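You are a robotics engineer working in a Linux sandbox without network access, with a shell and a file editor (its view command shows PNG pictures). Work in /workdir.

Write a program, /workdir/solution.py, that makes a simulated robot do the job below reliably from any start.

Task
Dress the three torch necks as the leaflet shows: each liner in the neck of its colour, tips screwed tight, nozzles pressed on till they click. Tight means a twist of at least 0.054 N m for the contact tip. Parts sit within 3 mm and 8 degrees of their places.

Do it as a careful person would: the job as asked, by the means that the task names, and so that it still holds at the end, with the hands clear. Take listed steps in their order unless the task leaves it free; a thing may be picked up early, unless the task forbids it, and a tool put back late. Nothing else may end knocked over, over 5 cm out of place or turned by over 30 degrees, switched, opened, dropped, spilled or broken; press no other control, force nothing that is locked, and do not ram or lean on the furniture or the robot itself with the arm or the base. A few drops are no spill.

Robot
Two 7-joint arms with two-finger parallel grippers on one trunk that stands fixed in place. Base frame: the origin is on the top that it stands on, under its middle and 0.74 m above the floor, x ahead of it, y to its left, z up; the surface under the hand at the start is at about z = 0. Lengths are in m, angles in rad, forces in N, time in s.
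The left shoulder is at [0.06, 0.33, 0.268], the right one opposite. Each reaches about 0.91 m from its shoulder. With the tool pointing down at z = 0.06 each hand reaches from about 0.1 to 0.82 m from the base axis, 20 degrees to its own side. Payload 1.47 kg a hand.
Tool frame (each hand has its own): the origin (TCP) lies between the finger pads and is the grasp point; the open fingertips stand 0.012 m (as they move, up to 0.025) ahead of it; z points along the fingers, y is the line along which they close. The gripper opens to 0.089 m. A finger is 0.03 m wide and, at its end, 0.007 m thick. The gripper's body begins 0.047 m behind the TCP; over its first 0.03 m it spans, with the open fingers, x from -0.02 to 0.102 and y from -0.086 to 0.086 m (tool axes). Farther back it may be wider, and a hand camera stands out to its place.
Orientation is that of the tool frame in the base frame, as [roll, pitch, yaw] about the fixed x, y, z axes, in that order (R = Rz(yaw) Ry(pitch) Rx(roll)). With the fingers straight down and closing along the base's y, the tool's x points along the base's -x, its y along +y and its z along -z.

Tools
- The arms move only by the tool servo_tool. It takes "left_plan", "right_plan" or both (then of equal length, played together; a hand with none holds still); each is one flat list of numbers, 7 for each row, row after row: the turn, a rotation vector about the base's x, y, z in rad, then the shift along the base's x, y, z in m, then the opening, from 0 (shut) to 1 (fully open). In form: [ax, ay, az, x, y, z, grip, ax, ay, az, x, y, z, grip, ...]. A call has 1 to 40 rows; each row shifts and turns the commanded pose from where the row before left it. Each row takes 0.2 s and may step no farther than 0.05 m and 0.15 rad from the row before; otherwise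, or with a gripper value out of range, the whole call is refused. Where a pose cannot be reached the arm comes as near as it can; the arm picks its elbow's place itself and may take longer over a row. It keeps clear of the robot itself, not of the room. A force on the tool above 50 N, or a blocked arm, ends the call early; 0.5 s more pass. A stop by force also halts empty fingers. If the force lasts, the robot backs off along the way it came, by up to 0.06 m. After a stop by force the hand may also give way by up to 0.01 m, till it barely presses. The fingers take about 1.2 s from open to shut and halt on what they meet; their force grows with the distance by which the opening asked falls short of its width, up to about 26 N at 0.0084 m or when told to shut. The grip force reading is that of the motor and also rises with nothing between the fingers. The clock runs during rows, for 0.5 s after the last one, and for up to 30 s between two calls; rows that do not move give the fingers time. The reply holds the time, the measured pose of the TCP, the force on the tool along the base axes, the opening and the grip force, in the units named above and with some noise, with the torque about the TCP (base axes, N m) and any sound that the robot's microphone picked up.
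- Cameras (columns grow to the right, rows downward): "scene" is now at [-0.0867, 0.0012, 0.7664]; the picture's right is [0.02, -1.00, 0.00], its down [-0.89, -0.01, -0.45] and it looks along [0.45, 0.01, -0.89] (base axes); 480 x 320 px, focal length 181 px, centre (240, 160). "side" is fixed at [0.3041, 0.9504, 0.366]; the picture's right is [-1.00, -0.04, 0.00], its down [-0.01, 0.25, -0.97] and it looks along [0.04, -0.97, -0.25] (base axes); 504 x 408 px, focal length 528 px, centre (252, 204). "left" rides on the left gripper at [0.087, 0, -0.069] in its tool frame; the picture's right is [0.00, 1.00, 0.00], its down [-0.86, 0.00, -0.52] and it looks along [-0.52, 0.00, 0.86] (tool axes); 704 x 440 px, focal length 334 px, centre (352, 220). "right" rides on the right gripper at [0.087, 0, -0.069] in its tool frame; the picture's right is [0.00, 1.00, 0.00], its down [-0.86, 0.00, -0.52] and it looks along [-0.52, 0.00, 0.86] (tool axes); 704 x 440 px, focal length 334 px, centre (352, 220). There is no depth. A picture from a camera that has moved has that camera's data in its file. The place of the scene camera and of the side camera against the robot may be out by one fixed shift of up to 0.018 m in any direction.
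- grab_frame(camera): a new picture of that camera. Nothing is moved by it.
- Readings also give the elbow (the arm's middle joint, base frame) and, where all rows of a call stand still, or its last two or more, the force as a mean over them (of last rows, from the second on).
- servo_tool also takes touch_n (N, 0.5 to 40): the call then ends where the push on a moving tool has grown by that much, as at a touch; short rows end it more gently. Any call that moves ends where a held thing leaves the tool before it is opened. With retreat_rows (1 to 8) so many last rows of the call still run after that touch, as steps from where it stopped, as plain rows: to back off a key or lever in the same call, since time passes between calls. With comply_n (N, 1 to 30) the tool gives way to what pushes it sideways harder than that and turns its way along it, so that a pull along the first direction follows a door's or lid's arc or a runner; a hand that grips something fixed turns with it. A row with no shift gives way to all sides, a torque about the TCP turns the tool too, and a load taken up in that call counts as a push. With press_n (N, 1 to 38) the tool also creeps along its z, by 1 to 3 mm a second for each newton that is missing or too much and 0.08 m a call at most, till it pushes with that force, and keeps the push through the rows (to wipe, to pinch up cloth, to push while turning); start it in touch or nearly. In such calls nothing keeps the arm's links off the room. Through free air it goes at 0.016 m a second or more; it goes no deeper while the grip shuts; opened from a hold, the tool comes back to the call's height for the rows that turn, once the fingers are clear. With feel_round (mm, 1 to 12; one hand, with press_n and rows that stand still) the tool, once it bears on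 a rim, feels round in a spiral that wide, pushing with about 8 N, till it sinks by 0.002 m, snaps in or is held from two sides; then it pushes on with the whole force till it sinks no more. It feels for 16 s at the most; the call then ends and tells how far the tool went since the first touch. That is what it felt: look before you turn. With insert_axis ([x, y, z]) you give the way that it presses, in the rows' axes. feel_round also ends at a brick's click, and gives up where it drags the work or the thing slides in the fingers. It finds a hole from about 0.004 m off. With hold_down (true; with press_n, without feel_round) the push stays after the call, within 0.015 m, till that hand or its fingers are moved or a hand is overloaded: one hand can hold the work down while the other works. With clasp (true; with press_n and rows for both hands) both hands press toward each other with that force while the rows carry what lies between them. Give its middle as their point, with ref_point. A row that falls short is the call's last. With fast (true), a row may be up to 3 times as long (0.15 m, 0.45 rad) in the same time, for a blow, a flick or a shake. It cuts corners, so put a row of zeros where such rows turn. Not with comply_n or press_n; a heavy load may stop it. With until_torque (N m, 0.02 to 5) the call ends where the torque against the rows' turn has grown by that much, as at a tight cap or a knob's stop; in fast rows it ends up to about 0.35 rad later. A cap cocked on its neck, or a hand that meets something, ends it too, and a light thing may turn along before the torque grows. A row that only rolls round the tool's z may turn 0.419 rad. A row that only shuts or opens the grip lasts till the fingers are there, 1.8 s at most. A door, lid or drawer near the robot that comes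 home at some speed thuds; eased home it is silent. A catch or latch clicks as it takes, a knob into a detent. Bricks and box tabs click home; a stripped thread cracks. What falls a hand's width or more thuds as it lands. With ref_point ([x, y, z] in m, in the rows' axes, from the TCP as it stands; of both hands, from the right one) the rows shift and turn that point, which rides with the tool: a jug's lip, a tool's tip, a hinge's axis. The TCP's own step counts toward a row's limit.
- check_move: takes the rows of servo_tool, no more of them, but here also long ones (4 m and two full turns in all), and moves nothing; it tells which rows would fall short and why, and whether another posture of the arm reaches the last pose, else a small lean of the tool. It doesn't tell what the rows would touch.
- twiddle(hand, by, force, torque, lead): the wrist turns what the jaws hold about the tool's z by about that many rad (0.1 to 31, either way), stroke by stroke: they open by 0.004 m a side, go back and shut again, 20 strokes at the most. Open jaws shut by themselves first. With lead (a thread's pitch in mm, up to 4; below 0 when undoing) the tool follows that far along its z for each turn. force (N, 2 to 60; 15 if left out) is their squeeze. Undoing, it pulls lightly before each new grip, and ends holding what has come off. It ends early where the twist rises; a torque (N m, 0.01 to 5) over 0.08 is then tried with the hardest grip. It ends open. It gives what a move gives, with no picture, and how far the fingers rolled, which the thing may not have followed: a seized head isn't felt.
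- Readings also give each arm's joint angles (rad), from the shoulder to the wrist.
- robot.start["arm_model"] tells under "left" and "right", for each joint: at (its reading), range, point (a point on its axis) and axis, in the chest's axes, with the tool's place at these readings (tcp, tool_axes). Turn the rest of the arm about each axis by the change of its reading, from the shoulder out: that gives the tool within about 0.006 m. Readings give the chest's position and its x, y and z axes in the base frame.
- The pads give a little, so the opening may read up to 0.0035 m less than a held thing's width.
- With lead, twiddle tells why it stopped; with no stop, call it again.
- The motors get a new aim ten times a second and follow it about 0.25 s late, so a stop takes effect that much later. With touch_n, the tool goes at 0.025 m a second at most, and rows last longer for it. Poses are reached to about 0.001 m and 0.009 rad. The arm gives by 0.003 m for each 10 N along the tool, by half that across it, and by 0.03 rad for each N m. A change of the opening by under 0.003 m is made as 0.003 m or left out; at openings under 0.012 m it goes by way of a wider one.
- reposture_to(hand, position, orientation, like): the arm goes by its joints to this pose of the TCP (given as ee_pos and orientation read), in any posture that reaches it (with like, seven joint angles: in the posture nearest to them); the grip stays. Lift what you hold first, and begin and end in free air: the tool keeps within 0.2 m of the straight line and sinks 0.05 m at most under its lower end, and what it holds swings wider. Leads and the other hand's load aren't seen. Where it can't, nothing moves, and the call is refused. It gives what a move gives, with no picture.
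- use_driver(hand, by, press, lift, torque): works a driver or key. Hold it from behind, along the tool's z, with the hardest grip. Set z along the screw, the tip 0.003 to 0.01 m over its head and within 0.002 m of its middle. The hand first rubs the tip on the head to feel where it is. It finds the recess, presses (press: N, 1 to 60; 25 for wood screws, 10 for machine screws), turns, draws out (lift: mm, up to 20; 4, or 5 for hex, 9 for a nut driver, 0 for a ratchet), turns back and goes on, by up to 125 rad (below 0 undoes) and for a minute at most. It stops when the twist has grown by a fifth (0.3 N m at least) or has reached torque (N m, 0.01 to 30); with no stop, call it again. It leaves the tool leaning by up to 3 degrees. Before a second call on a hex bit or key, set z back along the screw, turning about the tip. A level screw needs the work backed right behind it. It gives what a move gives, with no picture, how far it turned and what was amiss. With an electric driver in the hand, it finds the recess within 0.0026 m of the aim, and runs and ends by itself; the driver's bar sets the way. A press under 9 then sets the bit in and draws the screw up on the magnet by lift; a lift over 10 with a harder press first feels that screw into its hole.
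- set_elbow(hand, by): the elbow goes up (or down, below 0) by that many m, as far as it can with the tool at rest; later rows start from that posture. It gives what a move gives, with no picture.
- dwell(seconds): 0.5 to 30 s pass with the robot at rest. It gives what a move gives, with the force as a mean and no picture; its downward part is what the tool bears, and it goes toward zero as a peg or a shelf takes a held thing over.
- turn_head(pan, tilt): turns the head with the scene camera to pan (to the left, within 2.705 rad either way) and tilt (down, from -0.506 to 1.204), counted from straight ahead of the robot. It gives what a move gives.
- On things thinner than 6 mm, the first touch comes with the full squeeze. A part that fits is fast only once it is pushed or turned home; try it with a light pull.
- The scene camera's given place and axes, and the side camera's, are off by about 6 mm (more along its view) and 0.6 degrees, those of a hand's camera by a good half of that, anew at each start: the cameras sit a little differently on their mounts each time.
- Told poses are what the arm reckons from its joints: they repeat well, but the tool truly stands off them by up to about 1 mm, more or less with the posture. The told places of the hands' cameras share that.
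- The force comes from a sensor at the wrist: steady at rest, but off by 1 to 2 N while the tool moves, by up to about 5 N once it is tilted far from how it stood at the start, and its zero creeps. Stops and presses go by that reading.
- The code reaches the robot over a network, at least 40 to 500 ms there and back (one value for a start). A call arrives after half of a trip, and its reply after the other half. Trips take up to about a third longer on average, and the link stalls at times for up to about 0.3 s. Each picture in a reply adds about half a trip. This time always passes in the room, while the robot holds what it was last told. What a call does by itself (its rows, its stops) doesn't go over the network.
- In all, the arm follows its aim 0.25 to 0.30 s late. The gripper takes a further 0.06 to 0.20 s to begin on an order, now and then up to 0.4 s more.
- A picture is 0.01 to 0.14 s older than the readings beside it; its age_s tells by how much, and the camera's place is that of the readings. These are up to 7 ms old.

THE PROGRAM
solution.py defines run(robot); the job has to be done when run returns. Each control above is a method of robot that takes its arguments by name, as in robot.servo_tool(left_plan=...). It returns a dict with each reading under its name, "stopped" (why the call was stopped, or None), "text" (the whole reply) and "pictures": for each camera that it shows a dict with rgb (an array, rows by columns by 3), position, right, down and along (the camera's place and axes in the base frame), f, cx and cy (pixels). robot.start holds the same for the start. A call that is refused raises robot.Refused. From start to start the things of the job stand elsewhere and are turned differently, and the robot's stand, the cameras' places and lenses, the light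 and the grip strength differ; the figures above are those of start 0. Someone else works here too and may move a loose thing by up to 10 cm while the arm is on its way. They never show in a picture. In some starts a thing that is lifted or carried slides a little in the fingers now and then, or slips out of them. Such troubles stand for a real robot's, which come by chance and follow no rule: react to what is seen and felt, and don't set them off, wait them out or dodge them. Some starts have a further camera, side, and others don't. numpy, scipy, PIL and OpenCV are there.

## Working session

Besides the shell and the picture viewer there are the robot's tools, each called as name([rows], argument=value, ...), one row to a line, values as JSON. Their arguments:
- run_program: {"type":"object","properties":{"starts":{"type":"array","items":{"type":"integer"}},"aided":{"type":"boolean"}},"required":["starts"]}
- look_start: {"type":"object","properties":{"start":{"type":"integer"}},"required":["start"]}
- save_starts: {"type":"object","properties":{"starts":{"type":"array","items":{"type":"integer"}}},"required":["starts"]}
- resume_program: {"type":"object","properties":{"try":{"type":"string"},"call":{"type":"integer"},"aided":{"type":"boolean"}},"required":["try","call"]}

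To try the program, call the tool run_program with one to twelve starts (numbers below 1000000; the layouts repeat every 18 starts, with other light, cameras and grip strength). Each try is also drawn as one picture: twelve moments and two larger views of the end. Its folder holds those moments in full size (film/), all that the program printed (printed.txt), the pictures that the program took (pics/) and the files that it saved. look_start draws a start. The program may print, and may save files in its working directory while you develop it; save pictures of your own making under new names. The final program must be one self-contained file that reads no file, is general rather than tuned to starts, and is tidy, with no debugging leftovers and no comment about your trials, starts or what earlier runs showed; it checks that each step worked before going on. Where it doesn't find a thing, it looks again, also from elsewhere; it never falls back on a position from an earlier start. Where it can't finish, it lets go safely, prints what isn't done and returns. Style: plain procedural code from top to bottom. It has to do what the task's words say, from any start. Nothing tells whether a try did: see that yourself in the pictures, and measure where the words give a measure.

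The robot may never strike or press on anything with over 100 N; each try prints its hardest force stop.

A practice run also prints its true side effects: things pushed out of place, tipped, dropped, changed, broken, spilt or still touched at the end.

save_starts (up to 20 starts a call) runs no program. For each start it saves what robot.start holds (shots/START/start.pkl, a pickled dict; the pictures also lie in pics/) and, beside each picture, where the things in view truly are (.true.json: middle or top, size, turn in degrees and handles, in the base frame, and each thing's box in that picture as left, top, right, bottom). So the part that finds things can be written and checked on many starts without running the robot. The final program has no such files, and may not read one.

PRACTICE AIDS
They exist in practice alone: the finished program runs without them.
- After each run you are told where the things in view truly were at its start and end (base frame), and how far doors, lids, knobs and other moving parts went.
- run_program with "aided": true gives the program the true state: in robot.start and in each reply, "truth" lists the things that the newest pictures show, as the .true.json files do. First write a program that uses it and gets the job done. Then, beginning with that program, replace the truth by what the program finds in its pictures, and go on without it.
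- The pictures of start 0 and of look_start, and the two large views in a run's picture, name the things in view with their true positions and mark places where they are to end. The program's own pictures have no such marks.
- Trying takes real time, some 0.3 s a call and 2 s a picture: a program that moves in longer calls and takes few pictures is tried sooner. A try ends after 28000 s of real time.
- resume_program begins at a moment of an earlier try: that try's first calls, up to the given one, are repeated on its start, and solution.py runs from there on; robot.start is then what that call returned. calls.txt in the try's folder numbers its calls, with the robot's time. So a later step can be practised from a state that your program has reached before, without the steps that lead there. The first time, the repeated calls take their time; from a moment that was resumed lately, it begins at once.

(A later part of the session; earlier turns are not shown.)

```bash
cd /workdir; cat src/30_shapes.py src/70_grasps.py; sed -n 1,115p src/50_room.py
```

```text
# ---------------------------------------------------------------- shapes of the parts

# Outer profile from foot to top as (height, radius), and the bores at the foot and at the top, in mm.
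LINER = ([(0, 2.5), (50, 2.5)], (0, 0))
SHAPES = {
    "blue liner": LINER, "red liner": LINER, "yellow liner": LINER,
    "ring": ([(0, 11.5), (12, 11.5)], (7.3, 7.3)),
    "diffuser": ([(0, 10), (14, 10)], (7.3, 7.3)),
    "tip": ([(0, 6.6), (14, 6.6), (14, 6), (25.4, 6), (37.2, 3.6)], (4.5, 0)),
    "nozzle": ([(0, 12.8), (12, 12.8), (12, 12), (32, 12), (54, 9.3)], (0, 7.6)),
    "collar": ([(77, 11.2), (92, 11.2)], (0, 0)),
    "stem": ([(92, 6.85), (117, 6.85), (118.5, 5.65), (118.5, 4.25), (127, 4.0)], (0, 0)),
}
# The height of each part's foot when it is home, and how much of its length the fingers leave bare to put it there.
SEATS = {"blue liner": 0.092, "red liner": 0.092, "yellow liner": 0.092,
         "ring": 0.092, "diffuser": 0.104, "tip": 0.118, "nozzle": 0.104}
BARE = {"blue liner": 0.034, "red liner": 0.034, "yellow liner": 0.034,
        "ring": 0.003, "diffuser": 0.004, "tip": 0.016, "nozzle": 0.027}


def profile(kind):
    return np.array(SHAPES[kind][0], float) * MM


def length(kind):
    return profile(kind)[-1, 0]


def radius(kind):
    return profile(kind)[:, 1].max()


def middle(kind, T):
    return apply(T, length(kind) / 2 * Z)


def part_box(kind, T, margin=0.0):
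    r = radius(kind) + margin
    return box(T, [-r, -r, profile(kind)[0, 0] - margin], [r, r, length(kind) + margin])


def flipped(kind, T):
    """The same room taken up, end for end."""
    return T @ pose(turn(np.pi * X), length(kind) * Z)


def inside_solid(kind, points, eyes):
    """Whether the way from each point to its eye leads through the solid; all in the solid's axes."""
    heights, radii = profile(kind).T
    rays = eyes[:, None] - points
    nearest = -(points[..., :2] * rays[..., :2]).sum(-1) / ((rays[..., :2] ** 2).sum(-1) + 1e-12)
    steps = np.concatenate([np.maximum(nearest, 2e-4)[..., None], (heights - points[..., 2:]) / (rays[..., 2:] + 1e-12)], axis=-1)
    probes = points[..., None, :] + steps[..., None] * rays[..., None, :]
    wall = np.interp(probes[..., 2], heights + np.linspace(-1e-6, 1e-6, len(heights)), radii, left=0, right=0)
    off_axis = norm(probes[..., :2])
    through_bore = (off_axis[..., 1:] < (min(SHAPES[kind][1]) + 0.1) * MM).all(-1)
    return ((steps > 1e-4) & (steps < 1) & (off_axis < wall - 0.2 * MM)).any(-1) & ~through_bore


def contour(kind, eyes, spacing):
    """Points on the edges that a round solid shows to each eye, their directions, which are seen, which bound it."""
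    corners = profile(kind)
    bearing, distance = np.arctan2(eyes[:, 1], eyes[:, 0])[:, None], norm(eyes[:, :2])[:, None] + 1e-9
    points, tangents, seen, bounding = [], [], [], []

    def add(angles, r, h, tangent, visible, outer):
        c, s = np.cos(angles), np.sin(angles)
        points.append(np.stack([r * c, r * s, h + 0 * c], -1))
        tangents.append(np.stack([tangent[0] * c - tangent[1] * s, tangent[0] * s + tangent[1] * c, tangent[2] + 0 * c], -1))
        seen.append(np.broadcast_to(visible, c.shape))
        bounding.append(np.broadcast_to(outer, c.shape))

    for low, high in zip(corners, corners[1:]):
        count = int((high[0] - low[0]) / spacing)
        if count:
            h, r = (low + (np.arange(count)[:, None] + 0.5) / count * (high - low)).T
            slope = (high[1] - low[1]) / (high[0] - low[0])
            cosine = (r + (eyes[:, 2:] - h) * slope) / distance
            for side in (1, -1):
                add(bearing + side * np.arccos(np.clip(cosine, -1, 1)), r, h, (slope, 0, 1), np.abs(cosine) < 1, True)
    faces = unit(np.diff(np.vstack([corners[0] * [1, 0], corners, corners[-1] * [1, 0]]), axis=0))
    for (h, r), below, above in zip(corners, faces, faces[1:]):
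        if below[1] * above[0] - below[0] * above[1] > 0.4:
            angles = bearing + np.linspace(0, 2 * np.pi, max(8, int(6.28 * r / spacing)), endpoint=False)
            facing = [face[0] * (distance * np.cos(angles - bearing) - r) - face[1] * (eyes[:, 2:] - h) > 0
                      for face in (below, above)]
            add(angles, r, h, (0, 1, 0), facing[0] | facing[1], facing[0] != facing[1])
    for bore, h, side in zip(np.array(SHAPES[kind][1]) * MM, corners[[0, -1], 0], (-1, 1)):
        if bore:
            angles = bearing + np.linspace(0, 2 * np.pi, max(8, int(4 * bore / spacing)), endpoint=False)
            rise = side * (eyes[:, 2:] - h)
            through = 2 * min(SHAPES[kind][1]) * MM * np.cos(angles - bearing) * rise > 1.1 * length(kind) * distance
            add(angles, bore, h, (0, 1, 0), (rise > 0.3 * distance) | ((rise < 0) & through), False)
    return tuple(np.concatenate(column, axis=1) for column in (points, tangents, seen, bounding))


# ---------------------------------------------------------------- choosing a grasp

APPROACH = 0.055
# What a grasp is good for, how far off square it is, and the least that it costs.
GRASP_ORDER = [("fit", 0, 0), ("pass", 0, 1), ("shift", 0, 5.5),
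               ("shift", 0.25, 12), ("shift", -0.25, 12), ("shift", 0.5, 16), ("shift", -0.5, 16)]


def tool_at(R, point, across, bite, width):
    """The tool's pose that has the point on its pads, `across` from their middle and `bite` behind their end."""
    return pose(R, point - R @ [across, 0, finger_end(width) - bite])


def ends(kind, T):
    """The poses that count as this one: parts that look alike from both ends may be taken either way up."""
    return [T] if kind in ("tip", "nozzle") else [T, flipped(kind, T)]


def end_grasps(kind, T):
    """Grasps by the top, in which the part can go onto a neck."""
    width = 2 * np.interp(BARE[kind] + 2 * MM, *profile(kind).T)
    for U, lean, roll in product(ends(kind, T), np.radians([0, 12, -12, 24, -24, 35, -35]), np.radians(np.arange(0, 360, 10))):
        if lean == 0 or kind not in ("tip", "nozzle"):
            R = U[:3, :3] @ turn(roll * Z) @ turn(lean * Y) @ DOWN
            across = -np.clip(0.025 * lean, -0.009, 0.009)
            height = BARE[kind] - 1.5 * MM * bool(lean) + (0.016 - abs(across)) * abs(np.sin(lean))
            yield tool_at(R, apply(U, height * Z), across, 0, width), 4 * abs(lean), U, width


def side_grasps(kind, T):
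    """Grasps across the foot, which leave the top free for the other hand."""
    r = radius(kind)
    for U, side, roll, pitch in product(ends(kind, T), (1, -1), np.radians([0, 8, -8, 16, -16, 24, -24]), np.radians([0, 8, -8])):
        if side < 0 and pitch < 0.1 * (kind == "nozzle"):
            continue
        axis = U[:3, 2]
        R = turn(roll * axis) @ frame(unit(axis * axis[2] - Z), -side * axis) @ turn(pitch * Y)
        for bite in np.array([r - 1.7 * MM, r - 3.2 * MM, r - 5 * MM, r - 7.5 * MM]).clip(1.3 * MM):
            edge = apply(U, (min(BARE[kind], 0.5 * length(kind)) - 3 * MM - 0.025 * max(0, -side * pitch)) * Z)
            if bite >= 0.35 * r:
                cost = 3 * abs(roll) + 6 * abs(pitch) + 2 * (1 - bite / r) + 0.8 * (side < 0)
                yield tool_at(R, edge, -side * 0.016, bite, 2 * r), cost, U, 2 * r


def any_grasps(kind, T, skew):
    """Grasps across the part or over its ends, good only for carrying it elsewhere; `skew` turns them off square."""
    axis, r, tipped = T[:3, 2], radius(kind), kind in ("ring", "diffuser") and abs(T[2, 2]) < 0.7
    if abs(axis[2]) > 0.95:
        holds = [(closing, 0.55, 2 * r) for closing in heading(np.arange(0, np.pi, 0.26))]
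    else:
        shares = (0.5, 0.3, 0.7, 0.15, 0.85, 0.06, 0.94) if length(kind) > 0.03 else (0.5,)
        holds = [(unit(np.cross(axis, Z)), share, 2 * r) for share in shares]
        holds += [(axis, 0.5, length(kind))] * bool(abs(axis[2]) < 0.5)
    leans, rolls = np.radians([0, 9, 18, 27, 36, 46, 57]), np.radians([0, 12, -12])
    for (closing, share, width), side, lean, roll in product(holds, (1, -1), [*leans, *-leans[1:]], rolls):
        down = unit(closing * closing[2] - Z)
        R = turn(skew * Z) @ frame(down, side * np.cross(closing, down)) @ turn(roll * X) @ turn(lean * Y)
        rights_it = abs(R[:, 2] @ axis) > 0.55 and abs(R[:, 1] @ axis) < 0.3
        cost = 1.5 * abs(lean) + 5 * abs(roll) + 16 * (share - 0.5) ** 2 + 0.5 * (closing is axis) + 3 * (tipped and not rights_it)
        point = apply(T, share * length(kind) * Z)
        for across, bite in product((0, 0.011, -0.011), (r - 1.4 * MM, 0.6 * r, 0.35 * r)):
            yield tool_at(R, point, across, bite, width), cost + 2 * (1 - bite / r), T, width


def grasp_options(kind, T, use, skew):
    """The grasps for one use, as (tool pose, cost, the part's pose, its width between the pads)."""
    if use == "shift":
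        return [option for option in any_grasps(kind, T, skew) if option[0][2, 2] < -0.5]
    if use == "pass" and (kind in ("ring", "diffuser") or abs(T[2, 2]) > 0.9):
        return []
    return [option for option in (end_grasps if use == "fit" else side_grasps)(kind, T) if option[0][2, 2] < -0.6]


def plan_grasp(job, part, near=None):
    """The best grasp of a part, or None; `near` is a hand and a pose of its tool, to which close grasps are favoured."""
    boxes, best = room_boxes(job, part=part), {"cost": np.inf}
    for use, skew, least in GRASP_ORDER:
        options = grasp_options(part["kind"], part["pose"], use, skew) if least < best["cost"] else []
        for hand, slack, width in product(HANDS, (0.014, 0.008, 0.005), sorted({option[3] for option in options})):
            targets, costs, poses, _ = map(np.array, zip(*(option for option in options if option[3] == width)))
            costs += least + (slack < 0.01) + 4 * (slack < 0.006)
            costs += ramp(norm(part["pose"][:3, 3] - job["arms"][hand]["foot"]), 0.3, 0.8)
            if near is not None:
                costs += np.minimum(1.5, 3 * norm(targets[:, :3, :3] - near[1][:3, :3]).max(1) + 1.5 * (hand != near[0]))
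            if costs.min() < best["cost"]:
                span = min(OPEN, width + slack + 0.05 * abs(skew))
                body = arm_body(job, other(hand), job["park"][other(hand)])
                carried = gripper_boxes(span) + finger_boxes(width)
                postures, rated = rate_poses(job, hand, targets, costs, -APPROACH * targets[:, :3, 2], carried, boxes, body)
                k = rated.argmin()
                if rated[k] < best["cost"]:
                    best = {"use": use, "hand": hand, "tool": targets[k], "joints": postures[k], "cost": rated[k],
                            "width": width, "opening": span, "pose": poses[k]}
    return best if np.isfinite(best["cost"]) else None


# ---------------------------------------------------------------- the fixture, the block and the leaflet

NECK_COLOURS = ("blue", "red", "yellow")
COLLAR_TOP, STUD_TOP, NECK_PITCH, BLOCK_TOP, BLOCK_FLOOR = 0.092, 0.127, 0.085, 0.022, 0.004
LEAFLET_HALF, LEAFLET_SLANT, LEAFLET_LEAN = 0.21, 0.306, 0.524
PLAN_STEP = 0.003


def table_plan(height):
    return grid(np.arange(-0.05, 0.75, PLAN_STEP), np.arange(-0.6, 0.6, PLAN_STEP), [height])[:, :, 0]


def solid_edges(kind, others=(), above=-np.inf):
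    """The edge function of a round solid from some height up, for fit_edges; others, as (kind, pose), may hide it."""
    def edges(view, T):
        points, tangents, seen, _ = contour(kind, apply(inverse(T), eye(view))[None], 1.5 * MM)
        keep = seen[0] & (points[0, :, 2] > above) & in_sight(view, apply(T, points[0]))
        for name, U in [(kind, T), *others]:
            keep &= ~inside_solid(name, apply(inverse(U) @ T, points), apply(inverse(U), eye(view))[None])[0]
        return points[0, keep], tangents[0, keep]
    return edges


def collar_spots(views, colour):
    """The places where a collar of this colour may stand, each with its likelihood."""
    plan = table_plan(COLLAR_TOP - 0.007)
    top, low = (colour_at(views, colour, plan + k * Z) for k in (0.003, -0.003))
    fit = cv2.blur(top * low, (7, 7))
    fit -= cv2.blur(fit, (21, 21))
    peak = (fit == cv2.dilate(fit, np.ones((15, 15)))) & (fit > 0.05)
    return list(zip(plan[peak] * [1, 1, 0], fit[peak]))


def find_necks(views):
    """The foot of each neck's axis on the table, by the colour of its collar; None unless they make a row."""
    rows = []
    for (a, fit_a), (b, fit_b), (c, fit_c) in product(*(collar_spots(views, colour) for colour in NECK_COLOURS)):
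        gaps = np.sort(norm(np.array([a - b, b - c, c - a])))
        if np.abs(gaps - np.array([1, 1, 2]) * NECK_PITCH).max() < 9 * MM:
            rows.append((fit_a + fit_b + fit_c, (a, b, c)))
    if not rows:
        return None
    necks = {}
    for colour, foot in zip(NECK_COLOURS, max(rows, key=lambda row: row[0])[1]):
        items = [(view, solid_edges(kind), lambda x: pose(p=foot + x)) for view in views for kind in ("collar", "stem")]
        necks[colour] = foot + fit_edges(items, [4 * MM, 4 * MM, 1 * MM], (4, 3, 2, 1.5))[0] * [1, 1, 0]
    return necks


def fixture_boxes(views, necks):
    """The plate, the bar and the three pipes, on that side of the row of necks where the bar is seen."""
    feet = np.array(list(necks.values()))
    row = np.linalg.svd(feet - feet.mean(0))[2][0]
    top = grid([0.036, 0.041], np.linspace(-0.11, 0.11, 12), [0.032]).reshape(-1, 3)
    T = max((pose(frame(Z, side * np.cross(row, Z)), feet.mean(0)) for side in (1, -1)),
            key=lambda T: colour_at(views, "paper", apply(T, top)).mean())
    bolts = [box(T @ pose(p=[x, y, 0]), [-0.007, -0.007, 0], [0.007, 0.007, 0.011]) for x, y in product((-0.014, 0.05), (-0.126, 0.126))]
    pipes = [box(pose(T[:3, :3], foot), [-0.009, -0.013, 0], [0.038, 0.013, 0.07]) for foot in feet]
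    return [box(T, [-0.025, -0.137, 0], [0.061, 0.137, 0.006]), box(T, [-0.007, -0.12, 0], [0.046, 0.12, 0.032])] + bolts + pipes


def bound_boxes(centre):
    """Around the table that has this centre: the wall behind it, the room at its sides, and its edges."""
    corners = [([0.375, -1.4, 0], [1, 1.4, 1.5]), ([-2, -1.4, -0.01], [-0.4, 1.4, 0])]
    corners += [([-1, side * y, -0.01], [1, side * 1.4, z]) for side in (1, -1) for y, z in ((0.635, 0), (0.7, 0.2))]
    return [box(pose(p=centre), low, high) for low, high in corners]


def find_rectangle(views, colour, face, half, margin, starts):
    """Where a flat face of one colour stands: the pose of its foot on the table, or None.

    `face` is the pose of its middle over that foot; the search begins at the rows of x, y and heading in `starts`.
    """
    steps = np.linspace(-0.94, 0.94, 12)
    rim = np.vstack([grid(steps, [-1, 1], [0]).reshape(-1, 3), grid([-1, 1], steps, [0]).reshape(-1, 3)])
    outward = np.trunc(rim)
    rim = rim * [*half, 0]

    def score(rows):
        along = heading(rows[:, 2])[:, None]
        core, inner, outer = (rows[:, None] * [1, 1, 0] + p[:, :1] * along + p[:, 1:2] * np.cross(Z, along) + p[:, 2:] * Z
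                              for p in (apply(face, q) for q in (0.6 * rim, rim - margin * outward, rim + margin * outward)))
        return (0.5 * colour_at(views, colour, core) + colour_at(views, colour, inner) - colour_at(views, "table", inner)
                - colour_at(views, colour, outer) + 0.5 * colour_at(views, "table", outer)).mean(1)

    def edges(view, T):
        seen = in_sight(view, apply(T, rim))
        return rim[seen], np.cross(Z, outward)[seen]

    def foot(row):
        return pose(turn(row[2] * Z), row * [1, 1, 0])

    row, fit = climb(score, starts, [3 * margin, 3 * margin, 0.15], 7, 200)
    items = [(view, edges, lambda x: foot(row + x) @ face) for view in views]
    return foot(row + fit_edges(items, [margin, margin, 0.03], (8, 5, 3, 2))[0]) if fit > 0.5 else None


def find_block(views):
    """The wooden block that holds the liners, as a box."""
    plan = table_plan(BLOCK_TOP)[::4, ::4]
    spots = np.vstack([plan[colour_at(views, "wood", plan) > 0.55], np.zeros(3)])
    starts = [(x, y, bearing) for x, y, _ in spots for bearing in np.arange(0, np.pi, 0.26)]
    T = find_rectangle(views, "wood", pose(p=BLOCK_TOP * Z), (0.075, 0.016), 0.004, starts)
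    return None if T is None else box(T, [-0.076, -0.017, 0], [0.076, 0.017, BLOCK_TOP])


def find_leaflet(views):
    """The standing leaflet, as a slab behind its face."""
    lean = pose(turn((LEAFLET_LEAN - np.pi / 2) * Y))
    starts = grid(np.arange(0.2, 0.75, 0.03), np.arange(-0.45, 0.5, 0.06), np.linspace(-0.8, 0.8, 7)).reshape(-1, 3)
    T = find_rectangle(views, "paper", lean @ pose(p=LEAFLET_SLANT / 2 * X), (LEAFLET_SLANT / 2, LEAFLET_HALF), 0.008, starts)
    side = LEAFLET_HALF + 0.006
    return None if T is None else box(T @ lean, [-0.004, -side, -0.17], [LEAFLET_SLANT + 0.008, side, 0.004])
```

```bash
cd /workdir; grep -c REFUSED runs/024*/log.txt runs/019*/log.txt | grep -v ':0'; grep -h -B3 -A6 REFUSED runs/024_start19/log.txt runs/024_start58/log.txt | sed 's/  */ /g' | cut -c1-330; echo; grep -h -E 'repos.*\[[-0-9. ]{30,}\]' runs/024*/log.txt | sed 's/  */ /g' | cut -c1-230 | head -20
```

```text
runs/024_start19/log.txt:4
runs/024_start27/log.txt:3
runs/024_start54/log.txt:6
runs/024_start57/log.txt:5
runs/024_start58/log.txt:1
runs/024_start59/log.txt:6
runs/024_start66/log.txt:3
runs/024_start69/log.txt:2
runs/019_start19/log.txt:9
runs/019_start25/log.txt:1
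runs/019_start26/log.txt:6
runs/019_start28/log.txt:1
runs/019_start34/log.txt:3
runs/019_start35/log.txt:4
runs/019_start47/log.txt:6
runs/019_start51/log.txt:3
 237 repos l 400.5 [138.4 -30.4 190.6] F [0.5, 0.0, -0.1] Tz 0.0 w 0.0196 e [0.2 0.2 0.6] [-0. 0. 1.] 
 238 repos l 402.3 [239.4 -14.8 190.9] F [0.4, -0.3, -0.2] Tz -0.01 w 0.0196 e [ 0.6 -0.1 -0.2] [ 1. -2. -1.] 
 239 repos r 410.1 [ 21.2 -582.7 532.1] F [0.3, -0.4, 0.0] Tz -0.02 w 0.0888 e [ 0.2 0.2 -0.2] [-4. 2. -2.] [-2.86 -0.55 0.46 1.51 -2.68 -1.65 2.27] 
 240 reposture_to REFUSED it found no way there; nothing moved
 241 servo r 414.0 [ 217.2 -623.3 826.2] F [-0.1, 0.0, 0.1] Tz 0.03 w 0.0888 e [ 0.4 -0.3 -0.6] [ 4. -2. -2.] 
 242 servo r 417.4 [ -17. -370.4 942.9] F [0.7, 0.4, 0.2] Tz -0.01 w 0.0888 e [-0.1 -1.5 -0.3] [-2. -1. -1.] 
 243 servo r 421.2 [-141.9 -457.4 572.5] F [-0.4, -0.2, -0.1] Tz 0.05 w 0.0888 e [-0.7 -1.2 -0. ] [-3. -1. 0.] 
 244 reposture_to REFUSED it found no way there; nothing moved
 245 servo r 425.0 [ -20.5 -677.1 858.3] F [0.0, 0.1, 0.3] Tz 0.01 w 0.0888 e [-0.4 -1.8 0.1] [5. 0. 2.] 
 246 servo r 426.9 [ 43.7 -679.9 880.6] F [0.0, 0.2, -0.2] Tz 0.02 w 0.0888 e [-5.6 1. -1.5] [-16. 37. 11.] [-3.08 -0.25 0.67 0.54 -2.46 -1.01 2.92] ['right hand out of reach, approached as far as the arm can: row 5 (row 5: joint 1 at its end (1 is at the shoul']
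!!! the right arm fell short; trying again
make_safe
 247 servo l 429.4 [238.8 -14.5 231.2] F [0.5, -0.2, -0.2] Tz -0.01 w 0.0196 {'touch_n': 15} e [-0.2 0.4 0.2] [0. 0. 0.] 
bring_to_neck left diffuser blue
--
put_down left
 487 repos l 1044.9 [ 287.3 -205.6 312. ] F [-0.2, -0.3, -0.2] Tz -0.01 w 0.012 e [0.1 0.6 0.5] [2. 2. 1.] 
 488 repos l 1046.6 [230.8 -57.9 433.2] F [-0.6, -1.2, 0.3] Tz 0.02 w 0.012 e [0.3 0.4 0.4] [5. 1. 3.] 
 489 reposture_to REFUSED it found no way there; nothing moved
 490 servo l 1048.1 [201.8 -20.1 447.3] F [-0.4, -1.2, -0.2] Tz 0.01 w 0.012 e [ 0.1 0.4 -0.2] [ 1. -2. 3.] 
 491 servo l 1049.3 [174.3 9. 450.3] F [-0.8, -1.5, 0.3] Tz 0.06 w 0.012 e [0.4 0.5 0.4] [-3. 2. 5.] 
 492 servo l 1050.5 [151. 30.2 443.7] F [-1.0, -1.9, 0.5] Tz 0.09 w 0.012 e [0.2 0.7 0.5] [-1. 3. -0.] 
 493 repos l 1052.4 [344.1 146.3 266.7] F [-0.1, -0.8, -0.8] Tz 0.03 w 0.012 e [-0.3 0.8 -0.1] [ 1. 0. -3.] 
 494 repos l 1054.1 [359.9 328.1 87.3] F [0.3, -0.1, -0.7] Tz -0.03 w 0.012 e [-0.1 0.1 0.6] [ 4. -1. -1.] 
 495 servo l 1055.9 [359.5 328.1 44.1] F [0.0, -0.2, -0.8] Tz -0.01 w 0.012 e [-0.5 0.1 0.4] [ 2. -1. -1.] 
--
 715 repos r 1519.5 [ 49.6 -709.8 339.6] F [1.3, -0.2, 1.1] Tz 0.03 w 0.0888 e [ 0.7 0. -0.4] [-2. -0. 5.] 
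 716 repos l 1523.8 [204.8 591. 398.7] F [-0.7, -1.7, -0.1] Tz -0.07 w 0.0804 e [ 1. -0.1 0.2] [ 2. 2. -3.] 
 717 repos l 1525.9 [246.4 471.6 438.3] F [-0.8, -3.1, 0.2] Tz 0.03 w 0.0804 e [0.6 0.4 0.6] [-1. 0. -0.] [ 0.15 -1.25 0.09 2.58 -0.84 1.6 -0.26] 
 718 reposture_to REFUSED it found no way there; nothing moved
 719 servo l 1527.6 [246.6 443.9 449.8] F [-1.0, -3.8, 0.8] Tz 0.15 w 0.0804 e [-0.1 0.2 0.7] [ 5. -2. 0.] 
 720 servo l 1529.3 [243.8 419.7 458.9] F [-1.1, -4.1, 0.8] Tz 0.25 w 0.0804 e [0.1 0.6 0.2] [1. 0. 1.] 
 721 servo l 1530.7 [238.9 398.7 467.1] F [-1.2, -4.8, 1.0] Tz 0.4 w 0.0804 e [ 0.2 -0.1 0.2] [ 2. -0. 1.] 
 722 repos l 1532.8 [328.2 177.3 489.5] F [-0.2, -2.9, -0.4] Tz 0.33 w 0.0804 e [0.4 0.6 0.2] [-3. -3. -2.] 
 723 repos l 1534.9 [387.4 -79.4 390.7] F [0.0, -0.9, -1.1] Tz 0.04 w 0.0804 e [-0. 0. 0.5] [-0. -0. 3.] 
 724 repos l 1536.9 [ 383.9 -277.9 172.6] F [-0.2, -0.3, -0.8] Tz 0.0 w 0.0804 e [-0.1 0.2 -0.6] [ 0. -2. -2.] 
--
 448 repos l 1005.4 [301.8 -70.6 467.6] F [-0.9, 0.1, -0.7] Tz 0.07 w 0.0888 e [ 0.8 0.2 -0.7] [-2. -0. -1.] 
 449 repos l 1007.6 [378.4 235.3 407.2] F [-0.9, 0.4, -0.6] Tz 0.07 w 0.0888 e [ 0.5 0.4 -0.7] [-0. -1. -2.] 
 450 repos l 1009.7 [266.2 470.6 443.8] F [-1.6, 1.0, -0.6] Tz 0.16 w 0.0888 e [ 0.8 0.3 -0.5] [-0. -0. 6.] 
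 451 reposture_to REFUSED it found no way there; nothing moved
 452 servo l 1011.6 [213. 508.7 472.3] F [-1.7, 0.5, -0.8] Tz 0.14 w 0.0888 e [ 0.8 -0.3 -0.9] [-3. -3. 3.] 
 453 servo l 1013.9 [163.6 526.8 505.3] F [-1.7, 0.5, -0.9] Tz 0.17 w 0.0888 e [ 0.5 -0.1 -0.6] [-2. -1. 0.] 
 454 servo l 1015.4 [139.3 527.5 525.8] F [-1.8, 0.5, -1.1] Tz 0.19 w 0.0888 e [ 14.5 -0.7 -12.6] [-66. -91. -68.] [-1.41 0.01 0.8 1.78 -0.94 2.85 0.82] ["left hand out of reach, approached as far as the arm can: row 3 (row 3: the arm would meet the robot's body; s"]
!!! the left arm fell short; trying again
make_safe
pick tip

 125 repos l 206.9 [393.9 28.7 211.5] F [0.2, 0.0, 0.1] Tz -0.01 w 0.0367 e [ 0.4 -0.8 0.3] [-0. -0. -1.] [ 0.86 -0.05 -0.12 2.15 -0.02 1.04 -2.58] 
 239 repos r 410.1 [ 21.2 -582.7 532.1] F [0.3, -0.4, 0.0] Tz -0.02 w 0.0888 e [ 0.2 0.2 -0.2] [-4. 2. -2.] [-2.86 -0.55 0.46 1.51 -2.68 -1.65 2.27] 
 254 repos r 448.9 [ 63.3 -437.1 1119.8] F [0.2, 0.1, 0.2] Tz -0.01 w 0.0888 e [-0. -0.1 -0.3] [-0. 0. 0.] [-1.2 -0.29 -0.14 0.46 0.09 0.78 -0.4 ] 
 256 repos r 453.5 [ 419.3 -97.1 1009.9] F [0.6, 0.7, 1.3] Tz -0.02 w 0.0888 e [ 0.8 -0.4 0.4] [ 3. -2. 1.] [ 0.08 0.06 0.68 0.58 -0.49 0.74 0.07] 
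 291 repos l 520.8 [-101.5 425.1 726.6] F [-1.2, -2.7, 2.0] Tz -0.28 w 0.0316 e [-0.8 0.3 -0.2] [-1. -4. -2.] [-0.03 -0.95 0.39 1.5 -1.63 2.56 -0.18] 
 346 repos l 615.0 [363.3 307.7 332. ] F [-0.7, -1.2, 1.5] Tz -0.15 w 0.0888 e [-0.1 0.1 0.1] [ 1. -1. 3.] [ 0.76 0.01 -0.45 1.8 -0.29 2.08 0.96] 
 444 repos l 883.7 [ 238.4 -100. 203.5] F [0.2, -0.2, -0.9] Tz 0.0 w 0.012 e [-0.1 -0.1 0.4] [-2. 0. -2.] [ 0.94 0.01 0.24 2.1 0. 1.03 -1.74] 
 474 repos r 1019.6 [ 420.7 -362.8 368.5] F [1.5, 0.3, 0.2] Tz 0.07 w 0.0888 e [0.6 0.2 0.2] [-1. -1. 2.] [ 0.24 -0.02 -0.34 1.64 0.01 1.94 0.14] 
 594 repos l 1305.3 [332. 40.3 237.2] F [-0.9, -0.6, 1.0] Tz -0.03 w 0.0417 e [-0.9 0.3 0.4] [ 4. -2. 0.] [0.13 0.03 0.34 2.07 0.58 1.51 0.82] 
 699 repos l 1484.0 [ -92. 0.5 1011.1] F [-2.9, -6.8, 2.6] Tz 0.71 w 0.0804 e [ 0.1 0.1 -0.1] [-4. 1. -1.] [ 0.06 -0.71 0.92 0.94 -1.08 0.76 1.63] 
 717 repos l 1525.9 [246.4 471.6 438.3] F [-0.8, -3.1, 0.2] Tz 0.03 w 0.0804 e [0.6 0.4 0.6] [-1. 0. -0.] [ 0.15 -1.25 0.09 2.58 -0.84 1.6 -0.26] 
 803 repos l 1676.9 [253.6 -16.9 287.5] F [-1.0, -0.8, 0.6] Tz -0.06 w 0.0888 e [-0.2 -0.2 0.5] [ 2. -0. 5.] [ 1.06 -0.02 -0.32 1.95 0.52 1.62 1.44] 
 103 repos l 224.6 [342.3 -48.6 206. ] F [0.1, 0.0, 0.2] Tz -0.01 w 0.0049 e [0.9 1.6 0.2] [ 0. -3. -2.] [ 0.69 0.03 0.25 2.07 -0.01 1.04 -2.29] 
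 151 repos l 307.9 [458. 73.2 190.2] F [-0.2, -0.1, 0.0] Tz 0.0 w 0.0367 e [-0. -0.4 0.2] [-3. 3. -1.] [ 0.74 0.05 -0.17 2.09 0.01 1. -1.91] 
 382 repos r 725.0 [341.3 35.2 239.9] F [-0.1, 0.2, -0.3] Tz 0.02 w 0.0301 e [ 0.8 -0.2 -0.4] [ 4. -2. -2.] [ 0.74 -0.04 0.17 2.05 0.01 1.12 -2.23] 
 389 repos l 743.0 [406.5 528.1 241.4] F [-0.6, 0.5, 0.0] Tz 0.04 w 0.0884 e [ 1. -0.7 0.1] [-2. -2. -2.] [-0.56 -0.02 -0.16 2.02 0.34 1.45 0.33] 
 520 repos r 1067.5 [ 475.5 -117.9 232. ] F [0.1, 0.7, 0.0] Tz 0.03 w 0.0887 e [-0.2 0.3 -0.3] [1. 1. 1.] [ 0.16 0. 0.32 2.02 -0. 1.14 0.09] 
 858 repos l 1876.4 [183.2 429.3 658.7] F [-0.1, 0.3, -0.4] Tz -0.03 w 0.0884 e [-1.9 1.2 0.2] [-4. -8. -1.] [ 0.32 -0.07 -1.1 0.44 0.28 2.82 0.74] 
 50 repos r 108.1 [368.5 -91.9 216.9] F [-0.5, 0.0, 0.0] Tz -0.03 w 0.0884 e [ 0.7 -1.1 -0.2] [-2. -0. -5.] [-0.01 -0.02 0.3 2.18 0.64 1.41 0.83] 
 105 repos l 196.9 [380. 16. 190.8] F [-0.2, 0.2, -0.1] Tz 0.0 w 0.0048 e [0.1 1.7 0.1] [-3. -2. -1.] [ 0.62 -0.03 0.16 2.19 -0. 0.98 -2.2 ] 
```

```bash
cd /workdir; cat dev/load.py; grep -n -E '^!!!|free fit|plan blue|^scan|examine' runs/024_start27/log.txt | sed 's/  */ /g' | cut -c1-200 | head -40; sed -n 1,22p runs/024_start27/log.txt | grep -c . ; grep -A18 '^necks' runs/024_start27/log.txt
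```

```text
import pickle,glob,time,json,sys,os
for f in sorted(glob.glob('/workdir/src/*.py')): exec(compile(open(f).read(),f,'exec'))
np.set_printoptions(suppress=True,linewidth=200)
def mvec(M):
    D=inverse(CAMERA)@M; return (np.r_[D[:3,3],rotvec(D[:3,:3])]*1000).round(2)
def mount_of(m):
    m=np.array(m)*1e-3
    return CAMERA@pose(turn(m[3:]),m[:3])
def truths(layout):
    T={}
    for f in glob.glob(f'/workdir/shots/{layout%18}/pics/*.true.json'):
        for t in json.load(open(f))['things']: T[(t['name'],tuple(t['centre']))]=t
    out=[]
    for t in T.values():
        n=t['name']; k=n.replace(' wire','') if 'liner' in n else n.split()[-1]
        if k=='leaflet': out.append((k,t)); continue
        a=heading(np.radians(t['yaw'])) if t['tilt']>45 else Z
        out.append((k,pose(frame(a,X if a[2] else Z),np.array(t['centre'])-a*length(k)/2)))
    return out
def bgr(view,sc=1): return cv2.resize((np.clip(view['rgb'][...,::-1],0,1)*255).astype(np.uint8),None,fx=sc,fy=sc,interpolation=cv2.INTER_CUBIC)
def dots(im,uv,sc=1,col=(0,0,255),r=0):
    for u in (np.reshape(uv,(-1,2))+.5)*sc-.5:
        if abs(u).max()<1e4: cv2.circle(im,(int(round(u[0])),int(round(u[1]))),r,col,-1)
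def drawbox(im,view,b,sc=1,col=(0,255,0)):
    T,h=b; C=np.array([[i,j,k] for i in(-1,1) for j in(-1,1) for k in(-1,1)])
    P=apply(T,C*h)
    if apply(inverse(view['camera']),P)[:,2].min()<.01: return
    uv=project(view,P)
    for i in range(8):
        for j in range(i):
            if abs(C[i]-C[j]).sum()==2: cv2.line(im,tuple(((uv[i]*sc+.5)).astype(int)),tuple((uv[j]*sc+.5).astype(int)),col,1,cv2.LINE_AA)
def tile(ims,cols):
    h=max(i.shape[0] for i in ims); w=max(i.shape[1] for i in ims); M=np.zeros((-(-len(ims)//cols)*h,cols*w,3),np.uint8)
    for k,i in enumerate(ims): M[k//cols*h:k//cols*h+i.shape[0],k%cols*w:k%cols*w+i.shape[1]]=i
    return M
def fake_job(layout,dressed=()):
    st=pickle.load(open(f'/workdir/shots/{layout}/start.pkl','rb')); arms={k:arm_model(st,k) for k in HANDS}
    tr=truths(layout); nb=[T for k,T in tr if k=='blue liner'][0][:3,3]*[1,1,0]; N=nb+[-.065,-.25,0]; lf=[T for k,T in tr if k=='leaflet'][0]
    necks={'blue':N+.085*Y,'red':N,'yellow':N-.085*Y}; T=pose(p=N)
    F=[box(T,[-0.025,-0.137,0],[0.061,0.137,0.006]),box(T,[-0.007,-0.12,0],[0.046,0.12,0.032])]+[box(T @ pose(p=[x, y, 0]), [-0.007, -0.007, 0], [0.007, 0.007, 0.011]) for x, y in product((-0.014, 0.05), (-0.126, 0.126))]+[box(pose(p=f),[-0.009,-0.013,0],[0.038,0.013,0.07]) for f in necks.values()]
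    a=np.radians(lf['yaw']+90); TL=pose(turn(a*Z),np.array(lf['centre'])*[1,1,0]-.0965*heading(a))@pose(turn((LEAFLET_LEAN-np.pi/2)*Y))
    F+=bound_boxes(N)+[box(pose(p=nb),[-.017,-.076,0],[.017,.076,.022]),box(TL,[-.004,-.216,-.17],[LEAFLET_SLANT+.008,.216,.004])]
    job={'reading':dict(st),'arms':arms,'held':{h:None for h in HANDS},'necks':necks,'dressed':{c:list(dressed) for c in necks},'stand':stand_boxes(arms),'furniture':F,
      'parts':[{'kind':k,'pose':T,'fit':1} for k,T in tr if k!='leaflet'],'goal':{},'failed':{h:[] for h in HANDS},'random':np.random.default_rng(0),'bias':{h:np.zeros(3) for h in HANDS},'park':{h:park_posture(arms[h]) for h in HANDS}}
    for h in HANDS: put(job,h,job['park'][h])
    return job
def put(job,h,q):
    T=tool_poses(job['arms'][h],q)[0]; job['reading'].update({h+'_joint angles':q,h+'_ee_pos':T[:3,3],h+'_orientation':Rotation.from_matrix(T[:3,:3]).as_euler('xyz')})
def rundir(r): return glob.glob(f'/workdir/runs/{r}*')[0]
def dumps(r,tags=None):
    d=rundir(r); out=[]
    with open(d+'/dump.pkl','rb') as f:
        while True:
            try: e=pickle.load(f)
            except EOFError: break
            if tags is None or e[0] in tags: out.append(e)
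    return out
def revive(r,job,v,neck=None,keep=True):
    f=picfile(r,v['n'])
    v=dict(v); v['rgb']=cv2.GaussianBlur(cv2.imread(f)[...,::-1].astype(np.float32)/255,(0,0),0.6); C=v['camera']
    v['depth']=depth_picture(v,v['boxes']+room_boxes(job,neck=neck,loose=False),v['balls']) if not keep else None
    if keep:
        prepare(job,v,room_boxes(job,neck=neck,loose=False)); v['camera']=C
    return v
def crop(v,pt,half=45,sc=3,marks=()):
    im=bgr(v,sc)
    for P,col in marks: dots(im,project(v,P),sc,col)
    u=((project(v,pt)+.5)*sc).astype(int); H=half*sc
    im=cv2.copyMakeBorder(im,H,H,H,H,0); u=np.clip(u,0,[im.shape[1]-2*H,im.shape[0]-2*H])
    return im[u[1]:u[1]+2*H,u[0]:u[0]+2*H][::-1,::-1].copy()
def label(im,t): cv2.putText(im,str(t),(2,12),0,.42,(0,255,255),1); return im
def truth_of(tr,kind,p):
    T=[t for t in tr if (t['name'].replace(' wire','') if 'liner' in t['name'] else t['name'].split()[-1])==kind]
    return min(T,key=lambda t:norm(np.array(t['centre'])-p)) if T else None

_PF={}
def picfile(r,n):
    if r not in _PF:
        d=rundir(r); ns=[int(l.split()[0]) for l in open(d+'/log.txt') if l.split()[1:2]==['pic']]
        fs=sorted([f for f in glob.glob(d+'/pics/*.png') if not os.path.basename(f).startswith('000')],key=lambda f:int(os.path.basename(f).split('_')[0]))
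        _PF[r]=dict(zip(ns,fs[len(fs)-len(ns):]))
    return _PF[r][n]

def renew(job,r):
    """give a dumped job the present arm model"""
    lay=int(rundir(r).split('start')[-1])%18; old=job['arms']
    for h in HANDS:
        a=old[h]; st={'arm_model':{h:{'point':a['points'],'axis':a['axes'],'tool_axes':a['tool'][:3,:3].T,'tcp':a['tool'][:3,3],'at':a['at'],'range':a['range']}},'chest axes':np.eye(3),'chest position':np.zeros(3)}
        old[h]=arm_model(st,h)
    job['stand']=stand_boxes(old); return job
52:examine
59: free fit 0.61 [315.9 36.8 3.1] [-0.02 1. 0.05] | truth d=[ 89.1 163.2 25.9] tilt 0 yaw -90.0 z [0.004, 0.054]
60: plan blue liner [316. 37.] None
61: plan blue liner [316. 37.] None
62:!!! the blue liner can't be got at; trying again
66:scan [341. -50. 0.] 3 0
69: plan blue liner [316. 37.] None
70: plan blue liner [316. 37.] None
71:!!! the blue liner can't be got at; trying again
79:scan [ 321. -125. 10.] 1 0
85: plan blue liner [316. 37.] None
86: plan blue liner [316. 37.] None
87:!!! the blue liner can't be got at; trying again
94:scan [321. 30. 10.] 1 0
100:examine
106: free fit 0.77 [405.5 199.4 26.8] [0.01 0.02 1. ] | truth d=[-0.5 0.6 2.2] tilt 0 yaw -90.0 z [0.004, 0.054]
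107: plan blue liner [405. 199.] ('fit', 'left', 0.2, 'tilt 0')
114: plan blue liner [406. 200.] ('fit', 'left', 0.2, 'tilt 0')
362:!!! the diffuser left the fingers; trying again
446:scan [433. 6. 0.] 3 0
528:!!! the tip left the fingers; trying again
546:!!! the tip isn't to be seen on the blue neck
669:examine
679: free fit 0.60 [293.7 68.6 6.3] [-0.9 -0.43 -0.03] | truth d=[ 1.3 0.4 -0.3] tilt 93 yaw -85.0 z [-0.002, 0.015]
712:examine
727: free fit 0.51 [238.1 91.2 6.6] [-0.04 -1. -0.02] | truth d=[ 0.9 0.8 -0.6] tilt 91 yaw -91.0 z [0.0, 0.013]
803:examine
820: free fit 0.59 [ 388. -269.2 8.1] [ 0.07 1. -0.03] | truth d=[-0. 0.2 -2.1] tilt 91 yaw 176.0 z [-0.003, 0.016]
1150:!!! All three necks are dressed.
22
necks {'blue': array([340.5,  35.4]), 'red': array([341.2, -50.2]), 'yellow': array([ 339.3, -134.6])}
   part blue liner [316.  38.   3.] [-0. -1.  0.] 0.37
   part diffuser [342. 237.   7.] [0. 0. 1.] 0.98
   part diffuser [342. 132.   7.] [0. 0. 1.] 0.99
   part diffuser [433.   7.   7.] [0. 0. 1.] 0.96
   part nozzle [223. -12.  13.] [0.03 1.   0.  ] 0.87
   part nozzle [ 378. -496.   13.] [-0.96 -0.29  0.  ] 0.83
   part nozzle [ 304. -316.   13.] [ 0.84 -0.55  0.  ] 0.89
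   part red liner [406. 152.  29.] [0. 0. 1.] 0.51
   part ring [497. 311.   6.] [0. 0. 1.] 0.88
   part ring [460.  76.   6.] [0. 0. 1.] 0.92
   part ring [304. 376.   6.] [0. 0. 1.] 0.96
   part tip [272. -31.   7.] [ 0.93 -0.36  0.  ] 0.92
   part tip [ 191. -336.    7.] [0.36 0.93 0.  ] 0.95
   part tip [ 442. -245.   19.] [0. 0. 1.] 0.32
   part tip [ 433. -240.    7.] [ 0.87 -0.49  0.  ] 0.67
   part yellow liner [406. 248.  29.] [0. 0. 1.] 0.75
===== blue liner blue after call 31 cpu 9 wall 53
pick blue liner
```

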